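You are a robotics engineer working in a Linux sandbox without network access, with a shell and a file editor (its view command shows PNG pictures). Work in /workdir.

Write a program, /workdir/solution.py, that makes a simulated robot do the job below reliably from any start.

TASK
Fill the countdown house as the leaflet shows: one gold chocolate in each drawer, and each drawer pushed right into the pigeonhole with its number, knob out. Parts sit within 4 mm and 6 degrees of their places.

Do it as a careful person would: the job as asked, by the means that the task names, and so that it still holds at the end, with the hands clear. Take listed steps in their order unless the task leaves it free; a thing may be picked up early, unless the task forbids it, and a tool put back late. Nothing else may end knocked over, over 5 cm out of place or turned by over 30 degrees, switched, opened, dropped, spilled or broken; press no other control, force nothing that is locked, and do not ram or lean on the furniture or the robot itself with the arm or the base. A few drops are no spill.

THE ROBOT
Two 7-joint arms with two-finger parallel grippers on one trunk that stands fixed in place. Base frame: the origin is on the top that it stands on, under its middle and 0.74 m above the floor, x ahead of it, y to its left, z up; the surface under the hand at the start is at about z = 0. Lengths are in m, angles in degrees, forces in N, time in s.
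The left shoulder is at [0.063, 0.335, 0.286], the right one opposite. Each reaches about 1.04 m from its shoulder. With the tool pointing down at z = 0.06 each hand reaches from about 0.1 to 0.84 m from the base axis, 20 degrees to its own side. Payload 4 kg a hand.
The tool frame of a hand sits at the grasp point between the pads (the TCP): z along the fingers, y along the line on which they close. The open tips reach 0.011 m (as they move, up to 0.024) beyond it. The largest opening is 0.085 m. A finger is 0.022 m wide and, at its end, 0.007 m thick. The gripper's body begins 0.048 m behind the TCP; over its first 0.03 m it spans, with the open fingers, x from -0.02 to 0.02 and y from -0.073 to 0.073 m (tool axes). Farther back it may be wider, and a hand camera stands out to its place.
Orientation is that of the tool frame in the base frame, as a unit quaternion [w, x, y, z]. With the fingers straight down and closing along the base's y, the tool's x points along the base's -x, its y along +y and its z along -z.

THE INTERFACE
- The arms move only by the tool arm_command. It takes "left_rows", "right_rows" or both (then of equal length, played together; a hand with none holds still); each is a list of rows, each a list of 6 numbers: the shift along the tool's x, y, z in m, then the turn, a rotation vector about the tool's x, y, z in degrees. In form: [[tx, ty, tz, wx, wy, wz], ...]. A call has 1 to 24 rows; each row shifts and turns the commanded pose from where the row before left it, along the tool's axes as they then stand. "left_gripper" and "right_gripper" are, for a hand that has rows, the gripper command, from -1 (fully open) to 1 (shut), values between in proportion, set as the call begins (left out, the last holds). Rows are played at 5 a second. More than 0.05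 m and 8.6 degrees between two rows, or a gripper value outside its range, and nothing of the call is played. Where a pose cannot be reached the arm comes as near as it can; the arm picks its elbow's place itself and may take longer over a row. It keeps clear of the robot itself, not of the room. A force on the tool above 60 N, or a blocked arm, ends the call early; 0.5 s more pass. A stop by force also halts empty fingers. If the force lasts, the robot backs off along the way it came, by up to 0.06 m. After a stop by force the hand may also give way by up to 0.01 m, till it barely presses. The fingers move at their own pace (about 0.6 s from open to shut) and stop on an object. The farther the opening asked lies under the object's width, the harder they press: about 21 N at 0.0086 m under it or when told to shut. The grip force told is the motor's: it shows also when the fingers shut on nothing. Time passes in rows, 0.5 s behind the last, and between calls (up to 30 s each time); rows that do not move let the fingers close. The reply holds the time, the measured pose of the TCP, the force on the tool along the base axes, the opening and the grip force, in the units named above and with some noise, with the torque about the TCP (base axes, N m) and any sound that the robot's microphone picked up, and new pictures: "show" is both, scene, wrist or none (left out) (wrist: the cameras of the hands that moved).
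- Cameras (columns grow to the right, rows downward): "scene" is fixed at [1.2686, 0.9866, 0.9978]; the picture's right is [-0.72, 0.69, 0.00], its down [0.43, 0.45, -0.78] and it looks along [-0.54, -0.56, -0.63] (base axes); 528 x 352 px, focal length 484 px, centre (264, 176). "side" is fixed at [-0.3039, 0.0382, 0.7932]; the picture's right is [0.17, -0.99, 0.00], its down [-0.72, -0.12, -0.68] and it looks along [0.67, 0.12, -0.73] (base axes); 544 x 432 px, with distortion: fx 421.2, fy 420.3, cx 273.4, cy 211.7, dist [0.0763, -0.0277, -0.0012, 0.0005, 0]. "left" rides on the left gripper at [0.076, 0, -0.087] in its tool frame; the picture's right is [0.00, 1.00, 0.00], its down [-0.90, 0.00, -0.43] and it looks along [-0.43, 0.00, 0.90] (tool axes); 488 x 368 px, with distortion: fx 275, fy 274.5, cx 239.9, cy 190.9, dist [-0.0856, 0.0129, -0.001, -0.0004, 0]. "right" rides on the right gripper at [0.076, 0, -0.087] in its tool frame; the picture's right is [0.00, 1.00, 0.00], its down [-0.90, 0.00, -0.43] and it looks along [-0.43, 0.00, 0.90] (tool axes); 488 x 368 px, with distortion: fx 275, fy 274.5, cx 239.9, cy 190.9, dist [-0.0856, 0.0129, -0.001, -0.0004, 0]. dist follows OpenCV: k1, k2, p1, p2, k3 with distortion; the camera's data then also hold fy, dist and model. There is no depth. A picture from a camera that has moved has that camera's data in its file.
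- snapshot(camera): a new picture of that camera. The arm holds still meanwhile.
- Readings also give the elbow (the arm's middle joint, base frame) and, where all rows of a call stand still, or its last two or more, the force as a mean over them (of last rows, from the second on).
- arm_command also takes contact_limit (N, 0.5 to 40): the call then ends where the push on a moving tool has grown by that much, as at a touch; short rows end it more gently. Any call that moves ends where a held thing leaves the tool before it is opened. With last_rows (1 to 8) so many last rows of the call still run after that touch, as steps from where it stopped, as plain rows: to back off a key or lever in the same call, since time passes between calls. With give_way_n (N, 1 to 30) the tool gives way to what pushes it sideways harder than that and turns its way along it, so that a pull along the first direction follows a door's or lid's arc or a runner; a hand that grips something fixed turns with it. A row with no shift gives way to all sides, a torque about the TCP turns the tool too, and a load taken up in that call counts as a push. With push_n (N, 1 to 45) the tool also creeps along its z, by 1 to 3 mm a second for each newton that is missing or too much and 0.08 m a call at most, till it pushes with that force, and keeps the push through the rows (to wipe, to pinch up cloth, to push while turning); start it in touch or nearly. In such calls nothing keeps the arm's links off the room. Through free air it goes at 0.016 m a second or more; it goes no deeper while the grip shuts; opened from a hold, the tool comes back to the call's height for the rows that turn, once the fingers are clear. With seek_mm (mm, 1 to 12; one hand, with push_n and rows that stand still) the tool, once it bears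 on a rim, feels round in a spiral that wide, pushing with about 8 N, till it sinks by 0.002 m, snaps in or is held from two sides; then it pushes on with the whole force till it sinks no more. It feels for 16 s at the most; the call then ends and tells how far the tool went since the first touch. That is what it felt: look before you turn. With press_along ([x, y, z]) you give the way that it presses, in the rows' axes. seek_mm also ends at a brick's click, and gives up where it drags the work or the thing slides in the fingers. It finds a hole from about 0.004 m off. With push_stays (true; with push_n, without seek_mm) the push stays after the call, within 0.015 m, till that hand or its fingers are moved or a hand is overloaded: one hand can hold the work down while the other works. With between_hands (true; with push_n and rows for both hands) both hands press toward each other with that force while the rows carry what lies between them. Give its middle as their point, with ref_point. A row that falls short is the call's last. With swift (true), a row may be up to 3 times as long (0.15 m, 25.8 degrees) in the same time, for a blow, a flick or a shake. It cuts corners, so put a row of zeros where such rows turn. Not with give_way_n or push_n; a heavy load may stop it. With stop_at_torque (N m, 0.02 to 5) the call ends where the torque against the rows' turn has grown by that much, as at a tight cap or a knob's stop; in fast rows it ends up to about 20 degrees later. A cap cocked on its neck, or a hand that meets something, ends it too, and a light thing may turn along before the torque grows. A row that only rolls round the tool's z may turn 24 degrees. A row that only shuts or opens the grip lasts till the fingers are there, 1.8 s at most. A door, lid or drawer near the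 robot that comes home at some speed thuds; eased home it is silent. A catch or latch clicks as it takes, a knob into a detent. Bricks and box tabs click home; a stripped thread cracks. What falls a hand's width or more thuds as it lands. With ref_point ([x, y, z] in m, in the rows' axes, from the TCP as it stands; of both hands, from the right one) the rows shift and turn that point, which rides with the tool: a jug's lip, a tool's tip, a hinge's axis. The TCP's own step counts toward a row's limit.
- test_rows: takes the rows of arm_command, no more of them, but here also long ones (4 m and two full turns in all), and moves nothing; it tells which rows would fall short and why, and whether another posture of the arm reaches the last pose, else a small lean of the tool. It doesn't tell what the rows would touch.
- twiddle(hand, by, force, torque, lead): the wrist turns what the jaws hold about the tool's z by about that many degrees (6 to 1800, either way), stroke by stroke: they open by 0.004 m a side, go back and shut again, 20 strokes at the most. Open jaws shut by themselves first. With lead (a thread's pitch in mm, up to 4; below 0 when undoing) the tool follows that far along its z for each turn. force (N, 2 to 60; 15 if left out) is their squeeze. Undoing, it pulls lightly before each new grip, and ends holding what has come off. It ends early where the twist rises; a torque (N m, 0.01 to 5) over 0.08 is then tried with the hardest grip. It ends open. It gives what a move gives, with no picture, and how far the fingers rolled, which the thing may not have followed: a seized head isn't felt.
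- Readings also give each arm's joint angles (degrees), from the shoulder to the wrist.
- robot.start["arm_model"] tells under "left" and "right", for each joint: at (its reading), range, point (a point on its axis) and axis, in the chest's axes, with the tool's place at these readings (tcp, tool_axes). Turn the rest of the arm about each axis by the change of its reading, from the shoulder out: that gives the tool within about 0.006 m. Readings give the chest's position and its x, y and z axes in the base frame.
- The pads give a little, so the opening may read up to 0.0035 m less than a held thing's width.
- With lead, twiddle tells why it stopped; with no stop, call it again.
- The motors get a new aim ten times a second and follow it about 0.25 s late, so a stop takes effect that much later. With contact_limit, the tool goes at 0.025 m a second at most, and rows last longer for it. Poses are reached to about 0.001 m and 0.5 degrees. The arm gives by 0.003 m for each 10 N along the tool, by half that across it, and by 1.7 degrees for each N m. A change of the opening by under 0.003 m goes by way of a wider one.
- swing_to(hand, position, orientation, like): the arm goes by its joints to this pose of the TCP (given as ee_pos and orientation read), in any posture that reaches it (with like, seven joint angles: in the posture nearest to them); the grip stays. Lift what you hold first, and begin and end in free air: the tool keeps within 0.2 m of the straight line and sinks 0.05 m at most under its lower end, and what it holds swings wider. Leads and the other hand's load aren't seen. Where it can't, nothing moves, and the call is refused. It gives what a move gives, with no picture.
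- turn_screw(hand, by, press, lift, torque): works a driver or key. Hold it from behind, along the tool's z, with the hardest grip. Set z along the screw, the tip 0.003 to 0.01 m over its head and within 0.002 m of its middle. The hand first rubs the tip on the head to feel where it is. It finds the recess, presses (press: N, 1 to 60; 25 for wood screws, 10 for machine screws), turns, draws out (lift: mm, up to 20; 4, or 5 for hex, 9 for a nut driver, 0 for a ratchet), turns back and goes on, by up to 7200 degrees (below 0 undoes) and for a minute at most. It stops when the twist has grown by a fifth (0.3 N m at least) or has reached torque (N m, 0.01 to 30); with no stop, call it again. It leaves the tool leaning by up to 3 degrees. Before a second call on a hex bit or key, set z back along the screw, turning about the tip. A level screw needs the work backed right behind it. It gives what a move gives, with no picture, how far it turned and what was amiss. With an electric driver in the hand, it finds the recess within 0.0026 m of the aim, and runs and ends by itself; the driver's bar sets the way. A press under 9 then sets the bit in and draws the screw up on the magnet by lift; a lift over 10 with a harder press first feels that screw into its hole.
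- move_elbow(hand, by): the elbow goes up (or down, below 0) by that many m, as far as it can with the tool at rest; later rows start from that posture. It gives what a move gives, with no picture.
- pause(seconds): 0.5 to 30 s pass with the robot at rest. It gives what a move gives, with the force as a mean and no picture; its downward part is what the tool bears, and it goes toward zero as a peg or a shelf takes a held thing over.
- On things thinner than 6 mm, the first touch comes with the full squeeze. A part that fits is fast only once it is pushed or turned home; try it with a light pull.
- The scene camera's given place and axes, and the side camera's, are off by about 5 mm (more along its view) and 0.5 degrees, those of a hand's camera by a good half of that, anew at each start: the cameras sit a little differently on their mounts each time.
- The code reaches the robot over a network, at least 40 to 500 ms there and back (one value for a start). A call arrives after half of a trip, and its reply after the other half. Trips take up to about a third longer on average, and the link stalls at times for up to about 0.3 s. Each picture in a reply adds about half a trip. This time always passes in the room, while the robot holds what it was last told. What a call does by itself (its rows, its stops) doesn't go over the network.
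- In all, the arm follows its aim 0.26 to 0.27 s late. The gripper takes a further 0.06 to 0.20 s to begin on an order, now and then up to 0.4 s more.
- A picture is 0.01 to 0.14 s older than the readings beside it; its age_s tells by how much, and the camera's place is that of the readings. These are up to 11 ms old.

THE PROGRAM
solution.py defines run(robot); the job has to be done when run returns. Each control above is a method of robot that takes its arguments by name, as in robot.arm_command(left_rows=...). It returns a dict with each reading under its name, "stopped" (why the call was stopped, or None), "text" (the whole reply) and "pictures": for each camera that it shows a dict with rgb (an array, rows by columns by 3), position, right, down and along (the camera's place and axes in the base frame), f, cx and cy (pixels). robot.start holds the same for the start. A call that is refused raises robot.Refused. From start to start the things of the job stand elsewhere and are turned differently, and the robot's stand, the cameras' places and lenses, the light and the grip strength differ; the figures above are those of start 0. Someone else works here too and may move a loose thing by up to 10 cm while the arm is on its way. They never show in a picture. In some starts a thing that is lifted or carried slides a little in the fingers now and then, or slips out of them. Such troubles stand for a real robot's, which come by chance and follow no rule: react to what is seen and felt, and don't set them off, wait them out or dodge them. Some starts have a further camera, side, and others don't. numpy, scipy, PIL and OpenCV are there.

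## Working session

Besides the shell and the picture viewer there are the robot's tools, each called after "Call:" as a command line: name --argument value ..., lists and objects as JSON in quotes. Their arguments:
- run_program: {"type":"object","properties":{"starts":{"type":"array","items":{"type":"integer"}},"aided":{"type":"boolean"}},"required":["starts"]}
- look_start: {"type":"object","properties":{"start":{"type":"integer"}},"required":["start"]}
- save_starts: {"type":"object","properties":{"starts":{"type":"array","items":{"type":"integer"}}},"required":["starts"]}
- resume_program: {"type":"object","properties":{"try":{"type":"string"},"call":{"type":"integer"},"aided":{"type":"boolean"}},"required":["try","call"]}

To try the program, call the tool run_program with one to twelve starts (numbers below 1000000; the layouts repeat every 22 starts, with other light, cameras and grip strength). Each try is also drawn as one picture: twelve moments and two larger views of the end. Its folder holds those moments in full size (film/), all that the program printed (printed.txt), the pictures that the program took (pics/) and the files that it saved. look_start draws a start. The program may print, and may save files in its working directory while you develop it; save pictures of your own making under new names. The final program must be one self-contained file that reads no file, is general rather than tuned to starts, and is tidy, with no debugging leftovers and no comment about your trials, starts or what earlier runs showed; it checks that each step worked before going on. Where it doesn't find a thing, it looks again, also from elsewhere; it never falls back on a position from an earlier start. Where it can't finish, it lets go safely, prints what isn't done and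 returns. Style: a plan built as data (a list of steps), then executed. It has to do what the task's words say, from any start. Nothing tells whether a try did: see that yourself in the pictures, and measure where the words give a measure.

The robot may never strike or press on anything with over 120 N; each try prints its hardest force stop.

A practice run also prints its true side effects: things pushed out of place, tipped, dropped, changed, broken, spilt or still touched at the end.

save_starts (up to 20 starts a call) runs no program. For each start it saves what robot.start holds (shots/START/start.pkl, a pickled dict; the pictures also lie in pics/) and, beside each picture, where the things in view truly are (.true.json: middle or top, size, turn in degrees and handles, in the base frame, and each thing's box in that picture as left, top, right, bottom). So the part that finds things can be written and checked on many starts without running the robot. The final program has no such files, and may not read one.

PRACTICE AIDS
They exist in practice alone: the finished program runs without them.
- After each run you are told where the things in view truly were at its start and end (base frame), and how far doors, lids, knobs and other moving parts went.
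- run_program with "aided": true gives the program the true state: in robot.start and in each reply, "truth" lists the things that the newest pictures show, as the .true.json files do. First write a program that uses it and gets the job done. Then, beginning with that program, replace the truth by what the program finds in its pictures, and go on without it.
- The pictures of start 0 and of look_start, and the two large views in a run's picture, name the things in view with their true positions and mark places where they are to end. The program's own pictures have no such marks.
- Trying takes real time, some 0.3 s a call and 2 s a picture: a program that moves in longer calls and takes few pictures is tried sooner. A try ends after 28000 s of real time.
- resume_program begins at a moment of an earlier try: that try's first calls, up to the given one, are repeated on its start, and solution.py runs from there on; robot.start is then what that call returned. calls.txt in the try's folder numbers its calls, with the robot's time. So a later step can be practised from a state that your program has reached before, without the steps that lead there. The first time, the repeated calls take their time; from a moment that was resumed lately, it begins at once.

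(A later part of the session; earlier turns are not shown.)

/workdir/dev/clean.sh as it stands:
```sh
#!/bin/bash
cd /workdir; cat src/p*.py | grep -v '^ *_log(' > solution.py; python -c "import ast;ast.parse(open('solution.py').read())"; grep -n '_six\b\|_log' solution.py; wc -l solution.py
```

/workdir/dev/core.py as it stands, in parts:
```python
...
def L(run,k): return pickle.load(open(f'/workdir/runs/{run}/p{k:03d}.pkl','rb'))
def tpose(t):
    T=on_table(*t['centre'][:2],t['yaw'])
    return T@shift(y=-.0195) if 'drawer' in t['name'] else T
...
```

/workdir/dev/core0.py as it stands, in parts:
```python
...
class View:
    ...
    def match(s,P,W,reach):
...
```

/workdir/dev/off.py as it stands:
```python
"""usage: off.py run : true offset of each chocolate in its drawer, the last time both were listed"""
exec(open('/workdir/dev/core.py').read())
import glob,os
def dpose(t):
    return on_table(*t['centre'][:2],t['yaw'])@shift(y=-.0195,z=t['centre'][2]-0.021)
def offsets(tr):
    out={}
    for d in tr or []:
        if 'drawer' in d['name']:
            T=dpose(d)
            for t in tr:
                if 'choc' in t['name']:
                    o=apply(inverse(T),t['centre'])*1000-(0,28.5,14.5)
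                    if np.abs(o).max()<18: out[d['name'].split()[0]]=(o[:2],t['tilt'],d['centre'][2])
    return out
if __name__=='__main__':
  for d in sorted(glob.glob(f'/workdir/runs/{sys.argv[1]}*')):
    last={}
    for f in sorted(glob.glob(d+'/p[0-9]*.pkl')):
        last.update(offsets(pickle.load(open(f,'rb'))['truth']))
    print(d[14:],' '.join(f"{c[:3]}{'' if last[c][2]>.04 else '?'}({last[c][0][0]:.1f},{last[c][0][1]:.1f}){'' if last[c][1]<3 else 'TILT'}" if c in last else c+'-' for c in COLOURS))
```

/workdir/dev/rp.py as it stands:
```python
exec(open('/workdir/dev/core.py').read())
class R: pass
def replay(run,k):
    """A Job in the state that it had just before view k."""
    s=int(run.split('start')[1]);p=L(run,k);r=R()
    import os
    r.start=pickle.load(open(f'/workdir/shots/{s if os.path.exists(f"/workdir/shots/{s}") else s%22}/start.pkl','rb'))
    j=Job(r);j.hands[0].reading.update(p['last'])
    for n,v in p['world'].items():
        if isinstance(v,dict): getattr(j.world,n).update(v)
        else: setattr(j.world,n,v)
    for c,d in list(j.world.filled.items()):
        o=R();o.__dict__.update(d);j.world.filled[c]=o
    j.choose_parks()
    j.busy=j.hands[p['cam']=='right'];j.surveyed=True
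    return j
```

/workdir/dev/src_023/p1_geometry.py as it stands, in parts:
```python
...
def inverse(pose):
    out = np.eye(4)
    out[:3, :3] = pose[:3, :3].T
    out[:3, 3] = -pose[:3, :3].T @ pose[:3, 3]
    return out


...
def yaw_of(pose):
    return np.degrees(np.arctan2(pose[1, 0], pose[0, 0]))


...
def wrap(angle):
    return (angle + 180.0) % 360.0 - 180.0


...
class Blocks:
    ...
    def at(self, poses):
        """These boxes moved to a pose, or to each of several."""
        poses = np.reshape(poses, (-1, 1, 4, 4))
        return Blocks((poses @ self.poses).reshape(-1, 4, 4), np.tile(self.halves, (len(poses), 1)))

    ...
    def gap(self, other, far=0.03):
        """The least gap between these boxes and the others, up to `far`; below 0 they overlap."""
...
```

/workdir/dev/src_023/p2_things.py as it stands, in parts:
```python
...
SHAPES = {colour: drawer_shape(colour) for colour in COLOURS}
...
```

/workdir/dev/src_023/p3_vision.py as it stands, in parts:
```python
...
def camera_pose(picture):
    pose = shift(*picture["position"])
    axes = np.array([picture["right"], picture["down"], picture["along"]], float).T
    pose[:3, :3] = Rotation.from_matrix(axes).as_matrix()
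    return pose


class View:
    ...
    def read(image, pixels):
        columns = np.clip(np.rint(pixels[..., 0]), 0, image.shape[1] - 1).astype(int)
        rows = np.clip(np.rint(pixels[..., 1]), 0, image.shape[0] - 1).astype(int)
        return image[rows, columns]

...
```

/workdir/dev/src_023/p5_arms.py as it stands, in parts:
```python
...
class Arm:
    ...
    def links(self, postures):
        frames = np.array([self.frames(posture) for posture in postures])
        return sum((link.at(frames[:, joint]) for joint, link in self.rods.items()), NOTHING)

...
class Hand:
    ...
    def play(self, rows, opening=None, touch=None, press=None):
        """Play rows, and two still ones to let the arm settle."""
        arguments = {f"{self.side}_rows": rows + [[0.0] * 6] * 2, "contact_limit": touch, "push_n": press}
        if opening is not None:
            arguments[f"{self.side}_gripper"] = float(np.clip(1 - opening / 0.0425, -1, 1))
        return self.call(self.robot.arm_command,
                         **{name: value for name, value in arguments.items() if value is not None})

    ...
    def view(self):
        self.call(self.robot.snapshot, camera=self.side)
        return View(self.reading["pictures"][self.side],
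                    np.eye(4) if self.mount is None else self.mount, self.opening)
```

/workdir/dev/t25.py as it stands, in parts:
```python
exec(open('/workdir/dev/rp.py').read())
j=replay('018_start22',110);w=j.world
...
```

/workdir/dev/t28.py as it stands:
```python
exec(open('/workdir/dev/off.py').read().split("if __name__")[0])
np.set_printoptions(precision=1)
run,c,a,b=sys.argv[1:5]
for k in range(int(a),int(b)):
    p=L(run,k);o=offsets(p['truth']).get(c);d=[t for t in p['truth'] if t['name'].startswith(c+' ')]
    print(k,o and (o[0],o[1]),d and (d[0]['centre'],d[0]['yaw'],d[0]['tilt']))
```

View /workdir/dev/a.png

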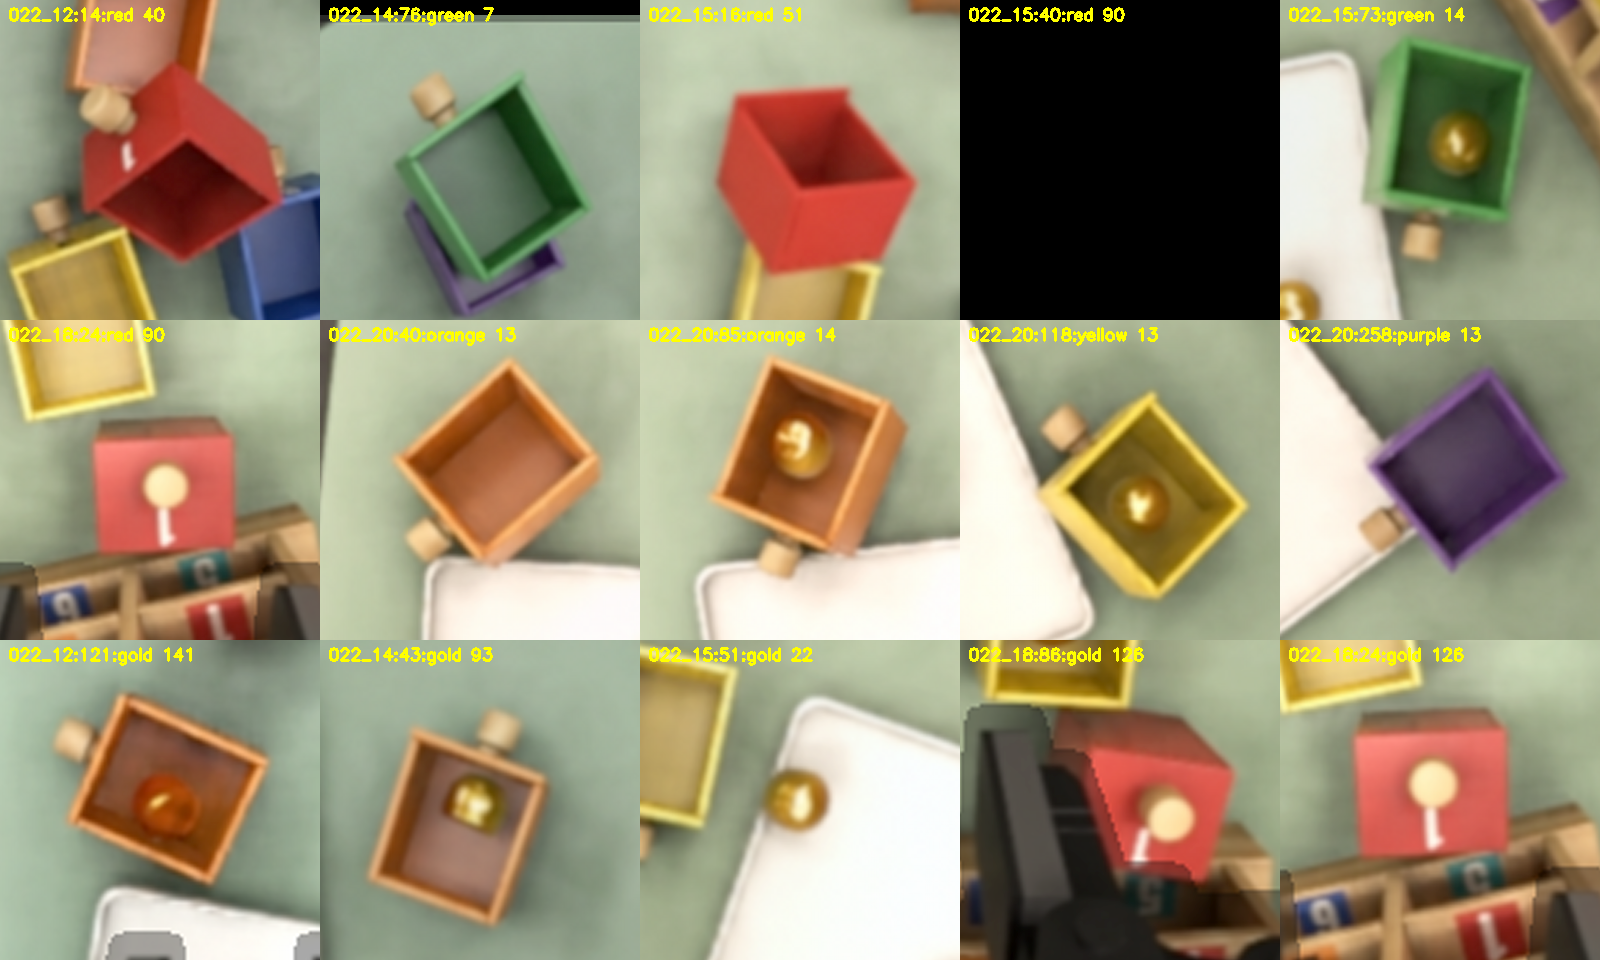

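```bash
cd /workdir; export OMP_NUM_THREADS=1; echo 101; sed -n 274,283p runs/024_start101/log.txt | cut -c1-170; python dev/t28.py 024_start101 yellow 36 41; grep -n "^held\|^contents\|^centred\|^pinch\|SETBACK\|^lined" runs/024_start102/log.txt | awk -F: '$1>630 && $1<860' | cut -c1-140; python dev/t28.py 024_start102 blue 80 106 | cut -c1-100; echo 103;  grep -n "^held\|^contents\|^centred\|^pinch\|SETBACK\|^filled" runs/024_start103/log.txt | awk -F: '$1>470 && $1<570' | cut -c1-140; python dev/t28.py 024_start103 teal 61 73 | cut -c1-100; sed -n 700,709p runs/024_start103/log.txt | cut -c1-170
```

```text
101
          err [-1.  -1.3  0.4 -0.4  0.2  0.3] 
    511.9s cpu 122 right 8 [ 414.3 -115.4  102.9] [ 32.  30.   1. 109.  -0.  41. 129.]  open 60.6 0N [-0.3, -0.5, 0.1]  
          err [ 1.   0.4 -0.1  0.2 -0.   0.1] 
  view 38 right
    516.3s cpu 122 right 4 [ 415.9 -115.9   40.5] [ 31.  37.  -0. 112.   0.  30. 129.]  open 60.6 0N [0.2, 0.0, 1.0]  
          err [-0.   0.1  0.3 -0.2 -0.1 -0.1] 4
    517.8s cpu 122 right 2 [ 415.9 -115.9   40.5] [ 31.  37.  -0. 112.   0.  30. 129.]  open 40.9 0N [0.0, 0.1, -0.3]  
    519.4s cpu 122 right 2 [ 416.  -115.9   40.5] [ 31.  37.  -0. 112.   0.  30. 129.]  open 60.8 0N [-0.2, -0.9, 0.0]  
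SETBACK the grip on yellow failed
    522.2s cpu 122 right 10 [ 416.5 -119.   340.5] [ 30.  14.  -1.  84.   0.  82. 129.]  open 60.8 0N [0.2, 0.1, 0.1]  
36 None ([0.424, -0.12, 0.021], 70.0, 0)
37 None ([0.424, -0.12, 0.021], 70.0, 0)
38 None ([0.424, -0.12, 0.021], 70.0, 0)
39 None ([0.504, -0.158, 0.021], 79.0, 0)
40 None ([0.504, -0.158, 0.021], 79.0, 0)
631:held [-0.4 -0.4 -0.7 -0.  -0.  -0. ] 0.9411764705882353 0.4722222222222222 0.8888889
659:held [ -0.2  -6.6  -4.  -11.   -2.1   0.5] 0.4777777777777778 0.8823529411764706 0.75
660:SETBACK blue has slid in the fingers
683:held [-0.4  0.3  0.2  0.3  0.3  1.4] 0.9787234042553191 0.9215686274509803 0.9166667
684:contents True 1.0 [-10.  13.]
685:SETBACK the chocolate has slid in the blue drawer
714:pinch -0.27317351030881065 7.399999999999993 [-5.  12.5  0. ]
722:centred 4.0 [2. 2. 0.]
739:held [-0.   1.1  0.1  0.2 -0.1 -0.2] 1.0 0.9509803921568627 1.0
740:contents True 1.0 [-5.  4.]
741:SETBACK the chocolate has slid in the blue drawer
768:pinch 0.6137978064979233 17.200000000000003 [-1.5  3.   0. ]
776:centred 0.4222912370669971 [ 1.  -3.5  0. ]
787:pinch -0.2156393269899179 16.19999999999999 [ 1. -3.  0.]
795:centred 0.4222912370669565 [-0.  0.  0.]
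808:held [-0.4 -0.7 -0.1  0.1  0.2  0.6] 0.9895833333333334 0.9411764705882353 0.9736842
809:contents True 1.0 [-5.5  2. ]
810:SETBACK the chocolate has slid in the blue drawer
839:held [ 0.4  2.7 -0.5  1.7 -0.3 -0.9] 0.9278350515463918 0.9509803921568627 0.9
840:contents True 1.0 [-3.  0.]
842:lined [  1.  -67.3   2.2   1.3  -0.4  -0.9]
846:held [ 0.3  0.3  0.1  0.  -0.1 -0. ] 0.9375 0.9411764705882353 0.95
847:contents True 1.0 [-3.  0.]
849:lined [  0.1 -63.8   3.6   0.4  -0.   -0.4]
80 (array([0.1, 0.2]), 0) ([0.463, -0.038, 0.021], -167.0, 0)
81 (array([0.1, 0.2]), 0) ([0.463, -0.038, 0.021], -167.0, 0)
82 (array([-5. , 11.8]), 13) ([0.35, -0.095, 0.048], 129.0, 13)
83 (array([-5.7, 12.2]), 0) ([0.464, -0.038, 0.021], -165.0, 0)
84 (array([-5.7, 12.2]), 0) ([0.464, -0.038, 0.021], -165.0, 0)
85 (array([-5.7, 12.2]), 0) ([0.464, -0.038, 0.021], -165.0, 0)
86 (array([-10.3,  12.9]), 1) ([0.349, -0.094, 0.058], 125.0, 1)
87 (array([-5. , 12.4]), 0) ([0.463, -0.038, 0.021], -163.0, 0)
88 (array([-5. , 12.4]), 0) ([0.463, -0.038, 0.021], -163.0, 0)
89 (array([-5. , 12.4]), 0) ([0.463, -0.038, 0.021], -163.0, 0)
90 (array([-5. , 12.4]), 0) ([0.463, -0.038, 0.021], -163.0, 0)
91 (array([1.5, 2.1]), 0) ([0.465, -0.038, 0.021], -162.0, 0)
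92 (array([1.5, 2.1]), 0) ([0.465, -0.038, 0.021], -162.0, 0)
93 (array([1.5, 2.1]), 0) ([0.465, -0.038, 0.021], -162.0, 0)
94 (array([-4.6,  3.8]), 1) ([0.346, -0.094, 0.058], 124.0, 1)
95 (array([-1.4,  3. ]), 0) ([0.464, -0.039, 0.021], -162.0, 0)
96 (array([-1.4,  3. ]), 0) ([0.464, -0.039, 0.021], -162.0, 0)
97 (array([-1.4,  3. ]), 0) ([0.464, -0.039, 0.021], -162.0, 0)
98 (array([-1.4,  3. ]), 0) ([0.464, -0.039, 0.021], -162.0, 0)
99 (array([ 1.9, -3.3]), 0) ([0.464, -0.039, 0.021], -162.0, 0)
100 (array([ 1.9, -3.3]), 0) ([0.464, -0.039, 0.021], -162.0, 0)
101 (array([-0.1,  0.5]), 0) ([0.464, -0.039, 0.021], -162.0, 0)
102 (array([-0.1,  0.5]), 0) ([0.464, -0.039, 0.021], -162.0, 0)
103 (array([-5.6,  2.2]), 0) ([0.35, -0.093, 0.056], 125.0, 0)
104 (array([-2.2,  1.1]), 0) ([0.463, -0.039, 0.021], -163.0, 0)
105 (array([-2.2,  1.1]), 0) ([0.463, -0.039, 0.021], -163.0, 0)
103
482:filled [ 0. -0.  0.]
495:held [ 1.   0.3  0.1  0.4  0.1 -0.8] 1.0 0.9215686274509803 1.0
496:contents True 0.962963 [-3.5  0.5]
497:SETBACK the chocolate has slid in the teal drawer
526:held [ 1.  -0.2  0.1  0.5 -0.5  1.2] 1.0 0.9117647058823529 1.0
527:contents True 0.962963 [-4.   0.5]
528:SETBACK the chocolate has slid in the teal drawer
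557:held [-0.8  0.9 -0.4  0.7 -0.2 -0.5] 1.0 0.9411764705882353 1.0
558:contents True 1.0 [-3. -0.]
564:held [-0.3 -0.  -0.1 -0.   0.2 -0.1] 1.0 0.9411764705882353 0.9736842
565:contents True 1.0 [-3. -0.]
61 (array([-0.9,  0.2]), 0) ([0.4, -0.053, 0.021], -173.0, 0)
62 (array([-0.9,  0.2]), 0) ([0.4, -0.053, 0.021], -173.0, 0)
63 (array([-3.1,  0.7]), 0) ([0.335, -0.081, 0.06], 151.0, 0)
64 (array([-1. ,  0.2]), 0) ([0.401, -0.054, 0.021], -174.0, 0)
65 (array([-1. ,  0.2]), 0) ([0.401, -0.054, 0.021], -174.0, 0)
66 (array([-1. ,  0.2]), 0) ([0.401, -0.054, 0.021], -174.0, 0)
67 (array([-1. ,  0.2]), 0) ([0.401, -0.054, 0.021], -174.0, 0)
68 (array([-3.6,  0.4]), 1) ([0.336, -0.081, 0.059], 153.0, 1)
69 (array([-2.9,  0.4]), 0) ([0.401, -0.055, 0.021], -173.0, 0)
70 (array([-2.9,  0.4]), 0) ([0.401, -0.055, 0.021], -173.0, 0)
71 (array([-2.9,  0.4]), 0) ([0.401, -0.055, 0.021], -173.0, 0)
72 (array([-2.9,  0.4]), 0) ([0.401, -0.055, 0.021], -173.0, 0)
          err [ 1.1 -0.6 -0.1 -0.1 -0.1 -0.2] 
    1172.7s cpu 57 right 9 [224.3 190.5  95.5] [72. 44.  0. 82. -0. 54. 80.]  open 39.8 0N [-0.5, -0.6, 0.1]  
          err [ 0.8 -1.3  1.5 -0.1  0.1 -0. ] 
  view 90 right
    1177.0s cpu 57 right 4 [225.6 191.   36.8] [72. 49. -0. 84.  0. 46. 80.]  open 39.8 0N [-1.2, 1.0, -0.7]  
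          err [-0.2  0.1 -1.8 -0.1  0.1 -0. ] 4
    1178.7s cpu 57 right 2 [225.6 191.1  36.9] [72. 49. -0. 84.  0. 46. 80.]  open 19.5 0N [0.3, -0.3, 0.0]  
    1180.1s cpu 57 right 2 [225.6 191.1  36.9] [72. 49. -0. 84.  0. 46. 80.]  open 39.9 0N [0.6, -0.1, -0.3]  
SETBACK the grip on chocolate 7 failed
    1183.2s cpu 57 right 11 [228.1 191.8 339.3] [72. 34.  1. 54. -0. 93. 80.]  open 39.9 0N [0.1, 0.4, 0.1]  
```

```bash
cd /workdir; export OMP_NUM_THREADS=1; sed -n 797,822p runs/024_start102/log.txt | cut -c1-150; sed -n 484,497p runs/024_start103/log.txt | cut -c1-150; cat > dev/t32.py <<'EOF'
"""chocolate shift in each slide carry"""
exec(open('/workdir/dev/off.py').read().split("if __name__")[0])
import re
np.set_printoptions(precision=1)
rows=[]
for d in sorted(sum((_g.glob(f'/workdir/runs/{a}*') for a in sys.argv[1:]),[])):
    run=d[14:];ls=open(d+'/log.txt').read().split('\n')
    for i,l in enumerate(ls):
        if l.startswith('STEP slide'):
            c=l.split()[3];h=[j for j in range(i+1,min(len(ls),i+30)) if ls[j].startswith(('held','SETBACK','STEP'))]
            if not h or not ls[h[0]].startswith('held'): continue
            v=int(ls[h[0]-1].split()[1]);a,b=L(run,v-1),L(run,v)
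            oa,ob=offsets(a['truth']).get(c),offsets(b['truth']).get(c)
            if not(oa and ob): continue
            ta,tb=[[t for t in p['truth'] if t['name'].startswith(c+' ')][0] for p in (a,b)]
            move=(inverse(tpose(tb))[:3,:3]@(np.array(tb['centre'])-ta['centre']))*1000
            q=np.array(b['last'][b['cam']+'_joint angles'])
            rows.append((np.linalg.norm(ob[0]-oa[0]),run,c,ob[0]-oa[0],round(wrap(tb['yaw']-ta['yaw'])),move.round(),b['cam'],q.round(),ls[h[0]-3].split()[4],b['last'][b['cam']+'_grip_force']))
rows.sort(key=lambda r:-r[0])
print(len(rows),np.percentile([r[0] for r in rows],[50,75,90]))
for r in rows[:14]+rows[-8:]: print('%.1f'%r[0],*r[1:])
EOF
python dev/t32.py 021 024
```

```text
    1260.3s cpu 66 left 10 [411.8 -61.7 340.2] [ 48.  30.   2.  60.  -1.  90. -65.]  open 16.6 0N [0.3, -0.6, 0.8]  
          err [ 0.4  0.7 -0.2 -0.1 -0.2  0. ] 
    1270.2s cpu 66 left 11 [436.9  46.6  92.1] [-21.  52. -48. 131.  24. -15.  41.]  open 34.3 0N [0.6, 0.5, -0.3]  
          err [ 0.5  0.3  0.4  0.  -0.  -0.1] 
  view 102 left
    1275.7s cpu 66 left 5 [449.6   3.7  31. ] [ -9.  60. -40. 126.  22. -23.  44.]  open 34.3 0N [-0.6, -0.3, -0.3]  
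          err [ 0.4  0.4 -1.6 -0.3  0.2  0.3] 4
    1277.4s cpu 66 left 2 [449.7   3.8  31.1] [ -9.  60. -40. 126.  22. -23.  44.]  open 14.3 28N [0.8, -0.3, -0.2]  
    1281.2s cpu 66 left 14 [386.6 -67.4  66.4] [ -2.  84. -76.  75.  32.  71.  88.]  open 14.3 28N [-0.5, 1.0, -0.1]  
          err [-1.1 -0.6  1.4  0.1 -0.1 -0.3] 
  view 103 left
held [-0.4 -0.7 -0.1  0.1  0.2  0.6] 0.9895833333333334 0.9411764705882353 0.9736842
contents True 1.0 [-5.5  2. ]
SETBACK the chocolate has slid in the blue drawer
    1285.8s cpu 66 left 14 [451.2   3.3  51.3] [-10.  57. -41. 126.  23. -21.  40.]  open 14.3 28N [-0.1, -0.3, 0.4]  
          err [ 1.2 -1.  -1.1  0.1  0.2  0.3] 
    1288.2s cpu 66 left 8 [449.9   4.1  32.3] [ -9.  59. -39. 126.  24. -23.  41.]  open 14.3 28N [0.2, -0.5, -0.3] stopped in row 7 (left hand): the 
          err [ 0.7 -0.3 -1.  -0.   0.1 -0.4] 2
    1290.2s cpu 66 left 2 [449.9   4.1  32.2] [ -9.  59. -39. 126.  24. -23.  41.]  open 22.0 0N [-0.4, -0.8, -0.3]  
    1292.5s cpu 66 left 7 [435.9  47.4  91.5] [-21.  52. -48. 131.  28. -15.  38.]  open 22.0 0N [-0.8, -0.4, 0.3]  
          err [-0.4  0.2  0.3 -0.   0.  -0. ] 
  view 104 left
    1297.0s cpu 67 left 12 [366.8 265.5 338.9] [-60.  10. -81.  99.  10.  80.  50.]  open 22.0 0N [0.3, 0.1, -0.1]  
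          err [-1.7 -0.3  1.1  0.2  0.   0. ] 
  view 105 left
STEP have the blue drawer at hand
    837.3s cpu 44 right 10 [456.7 -54.5 341.5] [ 33.  24.  -3.  70.   1.  86. 152.]  open 22.1 0N [0.7, -0.4, -0.2]  
          err [-0.4  0.  -1.5 -0.  -0.   0. ] 
    854.5s cpu 44 left 11 [388.7  43.6  90.2] [-32.  66. -58. 134.  22. -11.  62.]  open 34.4 0N [-0.8, 0.4, -0.6]  
          err [-1.8  0.1  0.6 -0.1 -0.4  0.1] 
  view 62 left
    860.0s cpu 44 left 5 [395.   -6.6  28.1] [-20.  74. -50. 129.  23. -21.  65.]  open 34.4 0N [-0.3, -0.3, 0.9]  
          err [ 0.1 -1.1 -0.1  0.1  0.2 -0.1] 4
    861.6s cpu 44 left 2 [395.   -6.5  28. ] [-20.  74. -50. 129.  23. -21.  65.]  open 14.8 23N [-0.2, -0.5, 0.4]  
    864.5s cpu 44 left 10 [357.  -39.6  67.3] [-20.  82. -70. 106.  30.  32.  74.]  open 14.8 23N [0.9, 0.0, -0.7]  
          err [ 0.7  0.1 -0.3  0.1 -0.1 -0.2] 
  view 63 left
held [ 1.   0.3  0.1  0.4  0.1 -0.8] 1.0 0.9215686274509803 1.0
contents True 0.962963 [-3.5  0.5]
SETBACK the chocolate has slid in the teal drawer
75 [0.8 1.2 2.1]
12.7 024_start102 blue [-5.1 11.6] -64 [ 27. 124.  27.] left [ -2.  86. -73.  70.  24.  74.  96.] 14 27.9
6.4 024_start102 blue [-6.1  1.7] -74 [ 20. 130.  37.] left [ -2.  84. -76.  75.  32.  71.  88.] 14 27.9
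5.8 024_start102 blue [-5.5  1.7] -73 [ 21. 124.  35.] left [ -2.  84. -76.  75.  32.  71.  88.] 14 27.6
4.7 024_start102 blue [-4.6  0.7] -70 [ 20. 126.  37.] left [ -2.  88. -75.  71.  25.  73.  95.] 14 28.3
2.7 021_start27 yellow [2.7 0.5] 34 [108.  57.  89.] left [  6.  34. -26. 128. -54.  33. 139.] 12 31.6
2.6 024_start103 teal [-2.6  0.2] -33 [46. 54. 38.] left [-19.  80. -68. 106.  24.  31.  79.] 10 22.7
2.4 021_start27 teal [-2.4 -0.4] -36 [41. 97. 39.] left [-18.  78. -66. 106.  19.  30.  83.] 10 31.5
2.3 024_start103 teal [-2.2  0.5] -36 [43. 56. 39.] left [-20.  82. -70. 106.  30.  32.  74.] 10 23.3
1.8 021_start19 red [-0.8  1.7] -24 [188. -12.  88.] left [ 19.  66. -24.  60. -27.  83. 124.] 17 41.8
1.8 021_start19 teal [-1.6  0.8] -26 [ 47. 106.  38.] left [ 19.  71. -23.  60. -27.  80. 128.] 10 41.5
1.5 021_start35 blue [0.7 1.3] 1 [ 0. 69. 38.] right [ 13.  64. -14.  76. -23.  85. 146.] 8 30.6
1.5 024_start101 red [0.7 1.3] 1 [-86.  74.  88.] right [ 14.  44.  -9.  95. -22.  74. 149.] 13 28.8
1.4 024_start103 green [-1.4  0.4] 0 [176.  50.  88.] right [ 87.  54.  39.  78. 156. -93.  18.] 14 22.7
1.4 021_start32 pink [-1.3  0.4] 34 [-105.  113.   36.] right [ 49.  62. -38.  79.  23.  90. 156.] 10 25.8
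0.2 021_start32 orange [ 0.2 -0. ] 1 [123.  66.  86.] left [ -8.  52. -41. 122. -56.  29. 146.] 12 25.7
0.1 024_start101 green [ 0.1 -0. ] 1 [-3. 91. 89.] right [ 29.  55. -10.  65. -21.  82. 130.] 10 28.6
0.1 024_start102 teal [-0.1  0.1] -10 [ 60. 205.  38.] left [ 19.  59. -22.  77. -27.  58. 136.] 14 27.7
0.0 024_start104 pink [-0.  0.] 0 [-2. 91. 38.] left [-32.  42. -16. 138. -46.  37. 140.] 8 34.5
0.0 021_start35 green [0. 0.] 0 [-3. 92. 87.] right [ 28.  55. -10.  64. -21.  82. 130.] 10 30.6
0.0 021_start32 purple [-0.  0.] 0 [-92.  50.  39.] right [ 81.  60.  35.  80. 161. -90.  24.] 10 25.6
0.0 021_start32 blue [0. 0.] 0 [-146.   53.   37.] right [ 76.  60.  36.  79. 164. -88.  28.] 12 25.7
0.0 024_start101 orange [-0.  0.] 0 [-149.   72.   89.] right [ 19.  45. -10.  89. -20.  71. 141.] 14 28.9
```

```bash
cd /workdir; export OMP_NUM_THREADS=1; cat >> dev/t32.py <<'EOF'
print()
for r in sorted(rows,key=lambda r:r[4]):
    if abs(r[4])>12: print(r[4],r[3],r[6],r[7][4:6],r[8],end=' | ')
EOF
sed -i 's/^for r in rows\[:14\].*//' dev/t32.py; python dev/t32.py 021 024 022; sed -n 1,4p runs/023_start101/printed.txt | cut -c1-100;  awk 'NR>=175 && NR<=232' runs/023_start101/calls.txt | tr '\n' ';' | sed 's/arm_command/a/g;s/snapshot/PIC/g'; ls runs/023_start101/pics | sed -n 100,125p | tr '\n' ' '
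```

```text
103 [0.9 1.1 1.8]

-74 [-6.1  1.7] left [32. 71.] 14 | -74 [ 0.1 -0.4] right [-32. 102.] 14 | -73 [-5.5  1.7] left [32. 71.] 14 | -70 [-4.6  0.7] left [25. 73.] 14 | -69 [-0.1  0.5] right [-28.  96.] 16 | -68 [0.  1.4] right [-12.  97.] 17 | -64 [-5.1 11.6] left [24. 74.] 14 | -44 [-0.5  0.2] right [-2. 97.] 13 | -38 [-0.8  0.1] left [-34.  56.] 12 | -36 [-2.4 -0.4] left [19. 30.] 10 | -36 [-2.2  0.5] left [30. 32.] 10 | -35 [ 0.4 -0.5] right [ -1. 100.] 10 | -35 [-0.4  0.5] right [  1. 104.] 10 | -33 [-2.6  0.2] left [24. 31.] 10 | -26 [-1.6  0.8] left [-27.  80.] 10 | -24 [-0.8  1.7] left [-27.  83.] 17 | -18 [-0.3 -0.4] left [-43.  44.] 14 | -16 [ 0.4 -1.1] left [-45.  45.] 14 | 32 [-0.8  0.1] right [22. 88.] 14 | 33 [-1.1  0. ] right [-16.  79.] 12 | 34 [2.7 0.5] left [-54.  33.] 12 | 34 [-1.3  0.4] right [23. 90.] 10 | 34 [0.3 0.4] right [ 18. 102.] 12 | 35 [ 0.2 -0.5] left [-8. 15.] 10 | 36 [ 0.7 -0.6] right [ 19. 103.] 12 | 37 [3.1 0.7] left [-48.  48.] 10 | Setback in the step to have the chocolate in the middle of the yellow drawer: stopped in row 3 (left
Setback in the step to slide the yellow drawer into its pigeonhole: stopped in row 12 (right hand): 
Setback in the step to slide the yellow drawer into its pigeonhole: stopped in row 12 (right hand): 
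Setback in the step to slide the yellow drawer into its pigeonhole: stopped in row 3 (right hand): t
175 488.3 s a;176 488.5 s PIC;177 521.6 s a;178 523.7 s swing_to;179 526.0 s a;180 526.2 s PIC;181 530.3 s a;182 532.4 s a;183 536.2 s a;184 536.4 s PIC;185 539.3 s a;186 541.4 s a;187 542.8 s a;188 544.7 s a;189 544.9 s PIC;190 551.5 s a;191 555.7 s swing_to;192 564.6 s swing_to;193 567.1 s a;194 567.4 s PIC;195 568.9 s a;196 569.1 s PIC;197 573.0 s a;198 574.9 s a;199 579.5 s a;200 579.7 s PIC;201 581.7 s a;202 583.2 s a;203 586.5 s a;204 587.9 s a;205 589.3 s a;206 591.1 s a;207 593.7 s a;208 593.9 s PIC;209 595.9 s a;210 596.2 s PIC;211 598.1 s a;212 599.5 s a;213 603.4 s a;214 604.8 s a;215 607.2 s a;216 608.4 s a;217 611.4 s a;218 611.6 s PIC;219 615.6 s swing_to;220 618.1 s a;221 618.4 s PIC;222 621.7 s a;223 629.6 s swing_to;224 634.8 s swing_to;225 637.7 s a;226 637.9 s PIC;227 642.9 s a;228 644.5 s a;229 648.2 s a;230 651.8 s a;231 653.9 s a;232 655.3 s a;232_left.png 234_left.json 234_left.png 238_left.json 238_left.png 247_left.json 247_left.png 249_left.json 249_left.png 257_left.json 257_left.png 261_left.json 261_left.png 266_right.json 266_right.png 275_right.json 275_right.png 277_right.json 277_right.png 280_right.json 280_right.png 289_right.json 289_right.png 291_right.json 291_right.png 294_right.json 
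```

```bash
cd /workdir; export OMP_NUM_THREADS=1; cat > dev/t33.py <<'EOF'
"""least gap between the arm's links and the leaflet / house over logged postures"""
exec(open('/workdir/dev/rp.py').read())
import re
for d in sorted(sum((_g.glob(f'/workdir/runs/{a}*') for a in sys.argv[1:]),[])):
    run=d[14:];j=replay(run,14);W=j.world;out=[]
    for i,l in enumerate(open(d+'/log.txt')):
        m=re.match(r'\s+[\d.]+s cpu \d+ (\w+) \w+ \[[^]]*\] \[([^]]*)\]',l)
        if m:
            h=j.hands[m.group(1)=='right'];q=np.array(m.group(2).split(),float)
            for n in ('leaflet','house'):
                g=h.arm.links([q]).gap(SHAPES[n].blocks.at(W.poses[n]),0.06)
                out.append((round(g*1000),n,i+1,h.side,q.astype(int).tolist()))
    out.sort();print(run,*[o for o in out if o[1]=='leaflet'][:2],[o[0] for o in out if o[1]=='house'][:1])
j=replay('024_start101',45);print(j.world.poses['leaflet'][:3,3],yaw_of(j.world.poses['leaflet']))
import json
for k in (217,218,221,226,232,234,238,247,249):
    for f in _g.glob(f'/workdir/runs/023_start101/pics/{k:03d}_*.json'): print(f[-16:],json.load(open(f))['position'])
EOF
python dev/t33.py 021 024; cat runs/023_start101/calls.txt | awk 'NR>=232 && NR<=275' | tr '\n' ';' | sed 's/arm_command/a/g;s/snapshot/PIC/g'; grep -n "STEP slide" -A12 runs/024_start101/log.txt | grep "right 1[0-9] .* 2[0-9]N" | cut -c1-120
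```

```text
021_start19 (60, 'leaflet', 2, 'right', [24, 34, -37, 69, 13, 97, 154]) (60, 'leaflet', 5, 'right', [26, 33, -36, 61, 19, 92, 155]) [53]
021_start27 (60, 'leaflet', 2, 'right', [78, 30, 37, 73, -12, 96, -160]) (60, 'leaflet', 5, 'right', [77, 29, 36, 67, -16, 89, -161]) [40]
021_start32 (51, 'leaflet', 520, 'right', [-4, 72, -32, 36, -149, -77, 26]) (51, 'leaflet', 522, 'right', [-4, 72, -32, 36, -149, -77, 26]) [48]
021_start35 (28, 'leaflet', 251, 'right', [23, 72, -10, 48, -21, 89, 135]) (28, 'leaflet', 253, 'right', [23, 72, -10, 48, -21, 89, 135]) [49]
021_start44 (60, 'leaflet', 2, 'right', [66, 41, 6, 49, 3, 103, -151]) (60, 'leaflet', 5, 'right', [66, 34, 4, 54, -2, 93, -152]) [51]
021_start60 (60, 'leaflet', 2, 'right', [71, 40, 6, 50, 4, 102, -148]) (60, 'leaflet', 5, 'right', [70, 34, 4, 54, -2, 92, -150]) [42]
024_start101 (25, 'leaflet', 846, 'right', [22, 77, -10, 23, -20, 108, 131]) (26, 'leaflet', 223, 'right', [28, 72, -8, 43, -19, 87, 132]) [46]
024_start102 (58, 'leaflet', 355, 'right', [15, 71, -36, 62, 8, 86, 136]) (58, 'leaflet', 357, 'right', [15, 71, -36, 62, 8, 86, 136]) [51]
024_start103 (60, 'leaflet', 2, 'right', [78, 30, 35, 73, -12, 96, -162]) (60, 'leaflet', 5, 'right', [77, 29, 35, 66, -16, 90, -163]) [33]
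024_start104 (60, 'leaflet', 2, 'right', [44, 20, -2, 76, 1, 84, 134]) (60, 'leaflet', 4, 'right', [71, 41, 5, 49, 4, 103, -150]) [49]
[ 0.32 -0.4   0.  ] 85.81286504525612
s/217_right.json [0.3432, -0.0888, 0.1885]
s/221_right.json [0.3915, 0.002, 0.1835]
s/226_right.json [0.3921, 0.0572, 0.192]
cs/232_left.json [0.303, 0.2768, 0.196]
cs/234_left.json [0.302, 0.2724, 0.1967]
cs/238_left.json [0.3982, -0.0182, 0.1863]
cs/247_left.json [0.3989, -0.019, 0.1859]
cs/249_left.json [0.3745, -0.0196, 0.172]
232 655.3 s a;233 657.5 s a;234 657.7 s PIC;235 661.4 s a;236 661.7 s PIC;237 663.7 s swing_to;238 666.7 s a;239 666.9 s PIC;240 671.9 s a;241 673.5 s a;242 677.4 s a;243 680.5 s a;244 681.7 s a;245 683.2 s a;246 685.2 s a;247 685.4 s PIC;248 689.1 s a;249 689.4 s PIC;250 691.9 s swing_to;251 694.8 s a;252 695.1 s PIC;253 699.4 s a;254 702.6 s a;255 702.8 s PIC;256 704.9 s swing_to;257 707.9 s a;258 708.1 s PIC;259 712.8 s a;260 714.4 s a;261 718.3 s a;262 718.5 s PIC;263 720.2 s a;264 720.4 s PIC;265 722.9 s a;266 725.0 s a;267 727.2 s a;268 729.3 s a;269 730.9 s a;270 732.8 s a;271 733.1 s PIC;272 738.4 s a;273 742.0 s swing_to;274 744.3 s a;275 744.6 s PIC;122-    320.1s cpu 39 right 13 [343.2 -89.8 119.5] [ 14.  44.  -9.  95. -22.  74. 149.]  open 14.8 29N [0.0, -0.4, -0.8]
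226-    451.2s cpu 52 right 14 [365.7 -35.9 119.1] [ 19.  45. -10.  89. -20.  71. 141.]  open 14.6 29N [-0.1, 0.4, -0.5]
343-    634.8s cpu 142 right 10 [388.2  18.  119.5] [ 23.  53. -10.  74. -24.  81. 137.]  open 14.8 28N [-1.4, 0.5, -0.9
448-    770.9s cpu 157 right 10 [409.2  72.  120. ] [ 29.  55. -10.  65. -21.  82. 130.]  open 14.7 29N [0.1, 0.3, 0.2] 
```

View /workdir/runs/023_start101/film/07_648s.png

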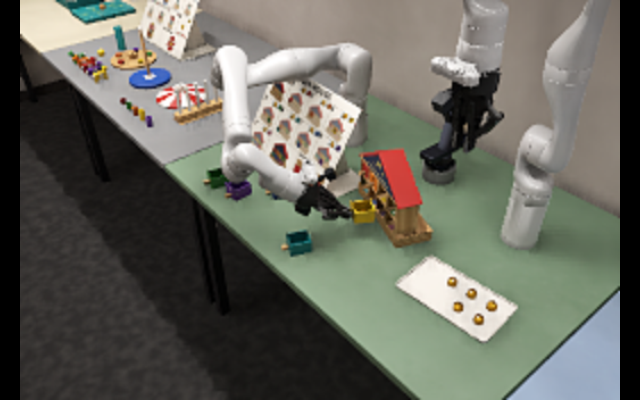

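```bash
cd /workdir; cat > solution.py <<'EOF'
def run(robot):
    s = robot.start
    print({k: s[k] for k in s if k.startswith('right') or k in ('stopped', 'time_s')})
EOF
```

```text
(no output)
```

Call:
resume_program --try "023_start101" --call 229

```text
start 101: the program ran to its end; ended at 648 s after 0 calls; force stops 0; side effects: cd drawer3 is still touched; cd leaflet is still touched; picture: runs/025_start101/film.png
truly, at the start (base frame, m): countdown house middle [0.244, 0.042, 0.109], turned 69.0 degrees; red little drawer middle [0.414, -0.332, 0.021], turned 88.0 degrees; gold chocolate middle [0.391, 0.278, 0.015], turned 95.0 degrees; orange little drawer middle [0.545, -0.241, 0.021], turned 95.0 degrees; gold chocolate middle [0.386, 0.332, 0.015], turned 135.0 degrees; yellow little drawer middle [0.424, -0.12, 0.021], turned 70.0 degrees; gold chocolate middle [0.381, 0.385, 0.015], turned 175.0 degrees; green little drawer middle [0.545, -0.412, 0.021], turned 75.0 degrees; gold chocolate middle [0.376, 0.439, 0.015], turned -145.0 degrees; teal little drawer middle [0.539, -0.022, 0.021], turned 67.0 degrees; gold chocolate middle [0.335, 0.273, 0.015], turned -105.0 degrees; blue little drawer middle [0.431, -0.244, 0.021], turned 63.0 degrees; gold chocolate middle [0.33, 0.326, 0.015], turned -65.0 degrees; purple little drawer middle [0.529, -0.322, 0.021], turned 92.0 degrees; gold chocolate middle [0.325, 0.38, 0.015], turned -25.0 degrees; pink little drawer middle [0.435, -0.437, 0.021], turned 96.0 degrees
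truly, at the end (base frame, m): countdown house middle [0.244, 0.042, 0.109], turned 69.0 degrees; red little drawer middle [0.242, -0.05, 0.107], turned 69.0 degrees; gold chocolate middle [0.234, -0.046, 0.101], turned 95.0 degrees; orange little drawer middle [0.263, 0.003, 0.107], turned 69.0 degrees; gold chocolate middle [0.255, 0.006, 0.101], turned 132.0 degrees; yellow little drawer middle [0.358, 0.024, 0.061], turned 60.0 degrees; gold chocolate middle [0.381, 0.385, 0.015], turned 175.0 degrees; green little drawer middle [0.545, -0.412, 0.021], turned 75.0 degrees; gold chocolate middle [0.376, 0.439, 0.015], turned -145.0 degrees; teal little drawer middle [0.539, -0.022, 0.021], turned 67.0 degrees; gold chocolate middle [0.351, 0.033, 0.054], turned -39.0 degrees; blue little drawer middle [0.431, -0.244, 0.021], turned 63.0 degrees; gold chocolate middle [0.33, 0.326, 0.015], turned -65.0 degrees; purple little drawer middle [0.529, -0.322, 0.021], turned 92.0 degrees; gold chocolate middle [0.325, 0.38, 0.015], turned -25.0 degrees; pink little drawer middle [0.435, -0.437, 0.021], turned 96.0 degrees
{'stopped': 'stopped in row 12 (right hand): the arm was blocked (upper arm on something outside); the commanded pose is now the measured one', 'time_s': 648.2, 'right_ee_pos': [0.3971, 0.0004, 0.0684], 'right_orientation': [-0.436, 0.229, 0.862, 0.122], 'right_force': [-0.9, 0.2, -0.2], 'right_moment': [0.0, 0.01, -0.01], 'right_opening': 0.0148, 'right_grip_force': 28.7, 'right_joint angles': [-6.3, 80.5, -63.7, 72.8, 15.8, 76.5, 107.9], 'right_elbow': [0.4704, -0.3821, 0.3627], "right joints allow a turn about the tool's z of": [330.0, -90.0]}
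```

```bash
cd /workdir; dev/clean.sh
```

```text
2201 solution.py
```

```bash
cd /workdir; export OMP_NUM_THREADS=1; for d in runs/024* runs/022*; do echo -n "$d: "; grep "^house" $d/log.txt | sed 's/.*\] //' | awk '{printf "%.2f/%.2f\n",$1,$2}' | sort | head -6 | tr '\n' ' '; echo; done; grep -h "^lined\|^depth" runs/024_start103/log.txt | head -30 | tr '\n' ' '; echo; cat dev/t8.py; cat runs/023_start103/calls.txt | grep -c .; cat runs/023_start103/pics/$(ls runs/023_start103/pics | grep json | sed -n 60p)
```

```text
runs/024_start101: 0.68/0.42 0.70/0.18 0.71/0.26 0.73/0.15 0.73/0.49 0.74/0.77 
runs/024_start102: 0.77/0.51 0.79/0.60 0.86/0.53 0.86/0.67 0.88/0.67 0.89/0.34 
runs/024_start103: 0.81/0.23 0.82/0.25 0.83/0.24 0.85/0.23 0.86/0.20 0.86/0.48 
runs/024_start104: 0.84/0.23 0.85/0.24 0.85/0.43 0.86/0.18 0.92/0.25 0.92/0.65 
runs/022_start12: 0.78/0.57 0.81/0.24 0.81/0.66 0.82/0.50 0.86/0.24 0.86/0.26 
runs/022_start14: 0.75/0.26 0.76/0.61 0.77/0.66 0.84/0.67 0.85/0.53 0.85/0.79 
runs/022_start15: 0.77/0.55 0.81/0.40 0.81/0.75 0.84/0.22 0.85/0.50 0.85/0.65 
runs/022_start17: 0.63/0.63 0.64/0.63 0.67/0.38 0.76/0.19 0.76/0.38 0.77/0.37 
runs/022_start18: 0.93/0.88 0.93/0.88 0.93/0.88 0.95/0.35 0.96/0.35 0.96/0.36 
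runs/022_start20: 0.81/0.45 0.82/0.45 0.86/0.52 0.86/0.65 0.86/0.85 0.87/0.20 
lined [  1.1 -69.6   2.7  -0.3  -0.2   0.6] lined [  0.  -63.5   3.8  -0.    0.2   0.1] depth [-0.3  1.4  1.1 -0.2  0.  -0.1] lined [  0.8 -69.3   0.6   0.6   0.1   0.3] lined [  0.  -63.3   3.6   0.2   0.1   0.4] depth [ 0.4  1.   0.6 -0.  -0.  -0.2] lined [  0.5 -66.4   4.    0.3  -0.5   1.1] lined [  0.1 -64.5   3.8  -0.   -0.1   0.1] depth [ 0.3  0.9  1.  -0.1  0.1  0.2] lined [  0.2 -69.    2.9   1.3   0.2  -0.3] lined [  0.1 -63.    2.8  -0.    0.1   0.1] lined [ -0.4 -64.3   3.8  -0.    0.1   0.1] depth [  0.1 -19.9   1.   -0.2   0.1   0.3] lined [  0.6 -68.9   1.1   0.8  -0.2  -0.5] lined [ -0.8 -63.    4.3   0.    0.1  -0.1] lined [  0.  -64.2   3.2   0.1   0.   -0.1] depth [ 0.1  1.4  1.7  0.2  0.1 -0. ] lined [  0.9 -67.3   2.7   0.7   0.1   1.2] lined [ -0.3 -64.8   3.9   0.2  -0.    0.3] depth [ 0.4  0.8  1.  -0.4 -0.3 -0.1] lined [  1.7 -66.2   3.5   0.3  -0.7   0.8] lined [ -0.  -64.6   3.8  -0.2  -0.1   0.1] depth [ 0.1  1.   1.9  0.2  0.1 -0.1] lined [  0.8 -66.2   3.4  -0.6  -0.9   0.2] lined [  0.2 -64.2   3.1  -0.    0.1   0.2] depth [ 0.5  0.7  1.6  0.4 -0.2 -0. ] 
exec(open('/workdir/dev/core.py').read())
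class R: pass
def setup(s):
    r=R();r.start=pickle.load(open(f'../shots/{s}/start.pkl','rb'));j=Job(r);w=j.world;T=truth(s)
    v=View(r.start['pictures']['scene']);w.observe(v);off=shift(*np.mean([(tpose(T[c+' little drawer'])-w.poses[c])[:3,3] for c in COLOURS if c in w.poses],0));w.poses['leaflet']=off@w.poses['leaflet']
    ch=[off@w.poses.pop(n) for n in w.chocolates()]
    if len(ch)<8:
        C=np.array([t['centre'] for t in T['choc']]);ch=[shift(*c[:2],.004) for c in list(C)+[C[6]+C[3]-C[2]]]
    for n,t in T.items():
        if n!='choc': w.note(n.split()[0].replace('countdown','house'),tpose(t),0)
    for i,P in enumerate(ch): w.note(f'chocolate {i}',P,0)
    P=CELL_PLACES;C=np.array([c[:3,3] for c in ch])
    v.pose=off@v.pose
    hid=(w.solids()+j.robot_blocks()).grown(.008).hide(P,v.eye);tab=v.read(cv2.morphologyEx(v.paint('table'),cv2.MORPH_CLOSE,np.ones((5,5))),v.project(P))>0
    ty=min((90,135,180),key=lambda a:abs(wrap(a-yaw_of(w.poses['leaflet']))));n=turn(z=ty)[:3,1]
    D=np.array([w.poses[c][:3,3] for c in COLOURS])
    w.bare.flat[:]=(np.linalg.norm(P[:,None]-C,axis=2).min(1)>.045)&np.where(hid,P@n>(D@n).min()-.04,tab)
    j.choose_parks()
    return j
if __name__=='__main__':
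  for s in map(int,sys.argv[1:]):
    j=setup(s);w=j.world;out=f'{s}:'
    for c in COLOURS:
      t=time.process_time();out+=' | '
      try:
        for _ in range(5):
            k=j.planned(lambda:j.plan_staging(c,_>0),'NOFETCH')
            if not k: break
            j.busy=k.hand;w.poses[k.name]=k.ending[-1];out+='F%s%.0f/%.0f/%.0f%s '%(k.hand.side[0],k.grip.width*1000,k.grip.cost,k.height*100,'!'*j.strained)
        k=j.planned(lambda:j.plan_fill(c,w.poses[c]),'NOFILL');j.busy=k.hand;w.forget(k.name);out+='C%s%.0f/%.0f%s '%(k.hand.side[0],np.degrees(np.arccos(-k.grip.tool[2,2])),k.height*100,'!'*j.strained)
        w.filled[c]=R();w.filled[c].pose=CHOCOLATE_PLACE
        if j.strained or not j.first(j.slides(c)):
          for _ in range(4):
            k=j.planned(lambda:j.plan_staging(c,True),'NOFETCH2')
            if not k: break
            j.busy=k.hand;w.poses[c]=k.ending[-1];out+='G%s%.0f/%.0f/%.0f%s '%(k.hand.side[0],k.grip.width*1000,k.grip.cost,k.height*100,'!'*j.strained)
        k=j.planned(lambda:j.first(j.slides(c)),'NOSLIDE');j.busy=k.hand;w.forget(c);w.housed[c]=max(3,-(inverse(w.hole(c))@k.ending[-1])[1,3]*1000);out+='S%s%.0f/%.0f%s '%(k.hand.side[0],np.degrees(np.arccos(-k.grip.tool[2,2])),k.height*100,'!'*j.strained)
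        h,g,_,_=j.planned(lambda:j.plan_push(c),'NOPUSH');out+='P%s%.0f%s '%(h.side[0],np.degrees(np.arccos(-g.tool[2,2])),'!'*j.strained);w.housed[c]=0
      except Setback as e: out+=str(e);w.forget(c)
      out+='%.0fs'%(time.process_time()-t)
    print(out,flush=True)
580
{"position": [0.3145, -0.0195, 0.1937], "right": [0.4354, 0.9002, -0.0045], "down": [0.8133, -0.3911, 0.4309], "along": [0.3862, -0.1914, -0.9024], "f": 275.0, "cx": 239.9, "cy": 190.9, "fy": 274.5, "dist": [-0.0856, 0.0129, -0.001, -0.0004, 0], "model": "radial", "age_s": 0.051}
```

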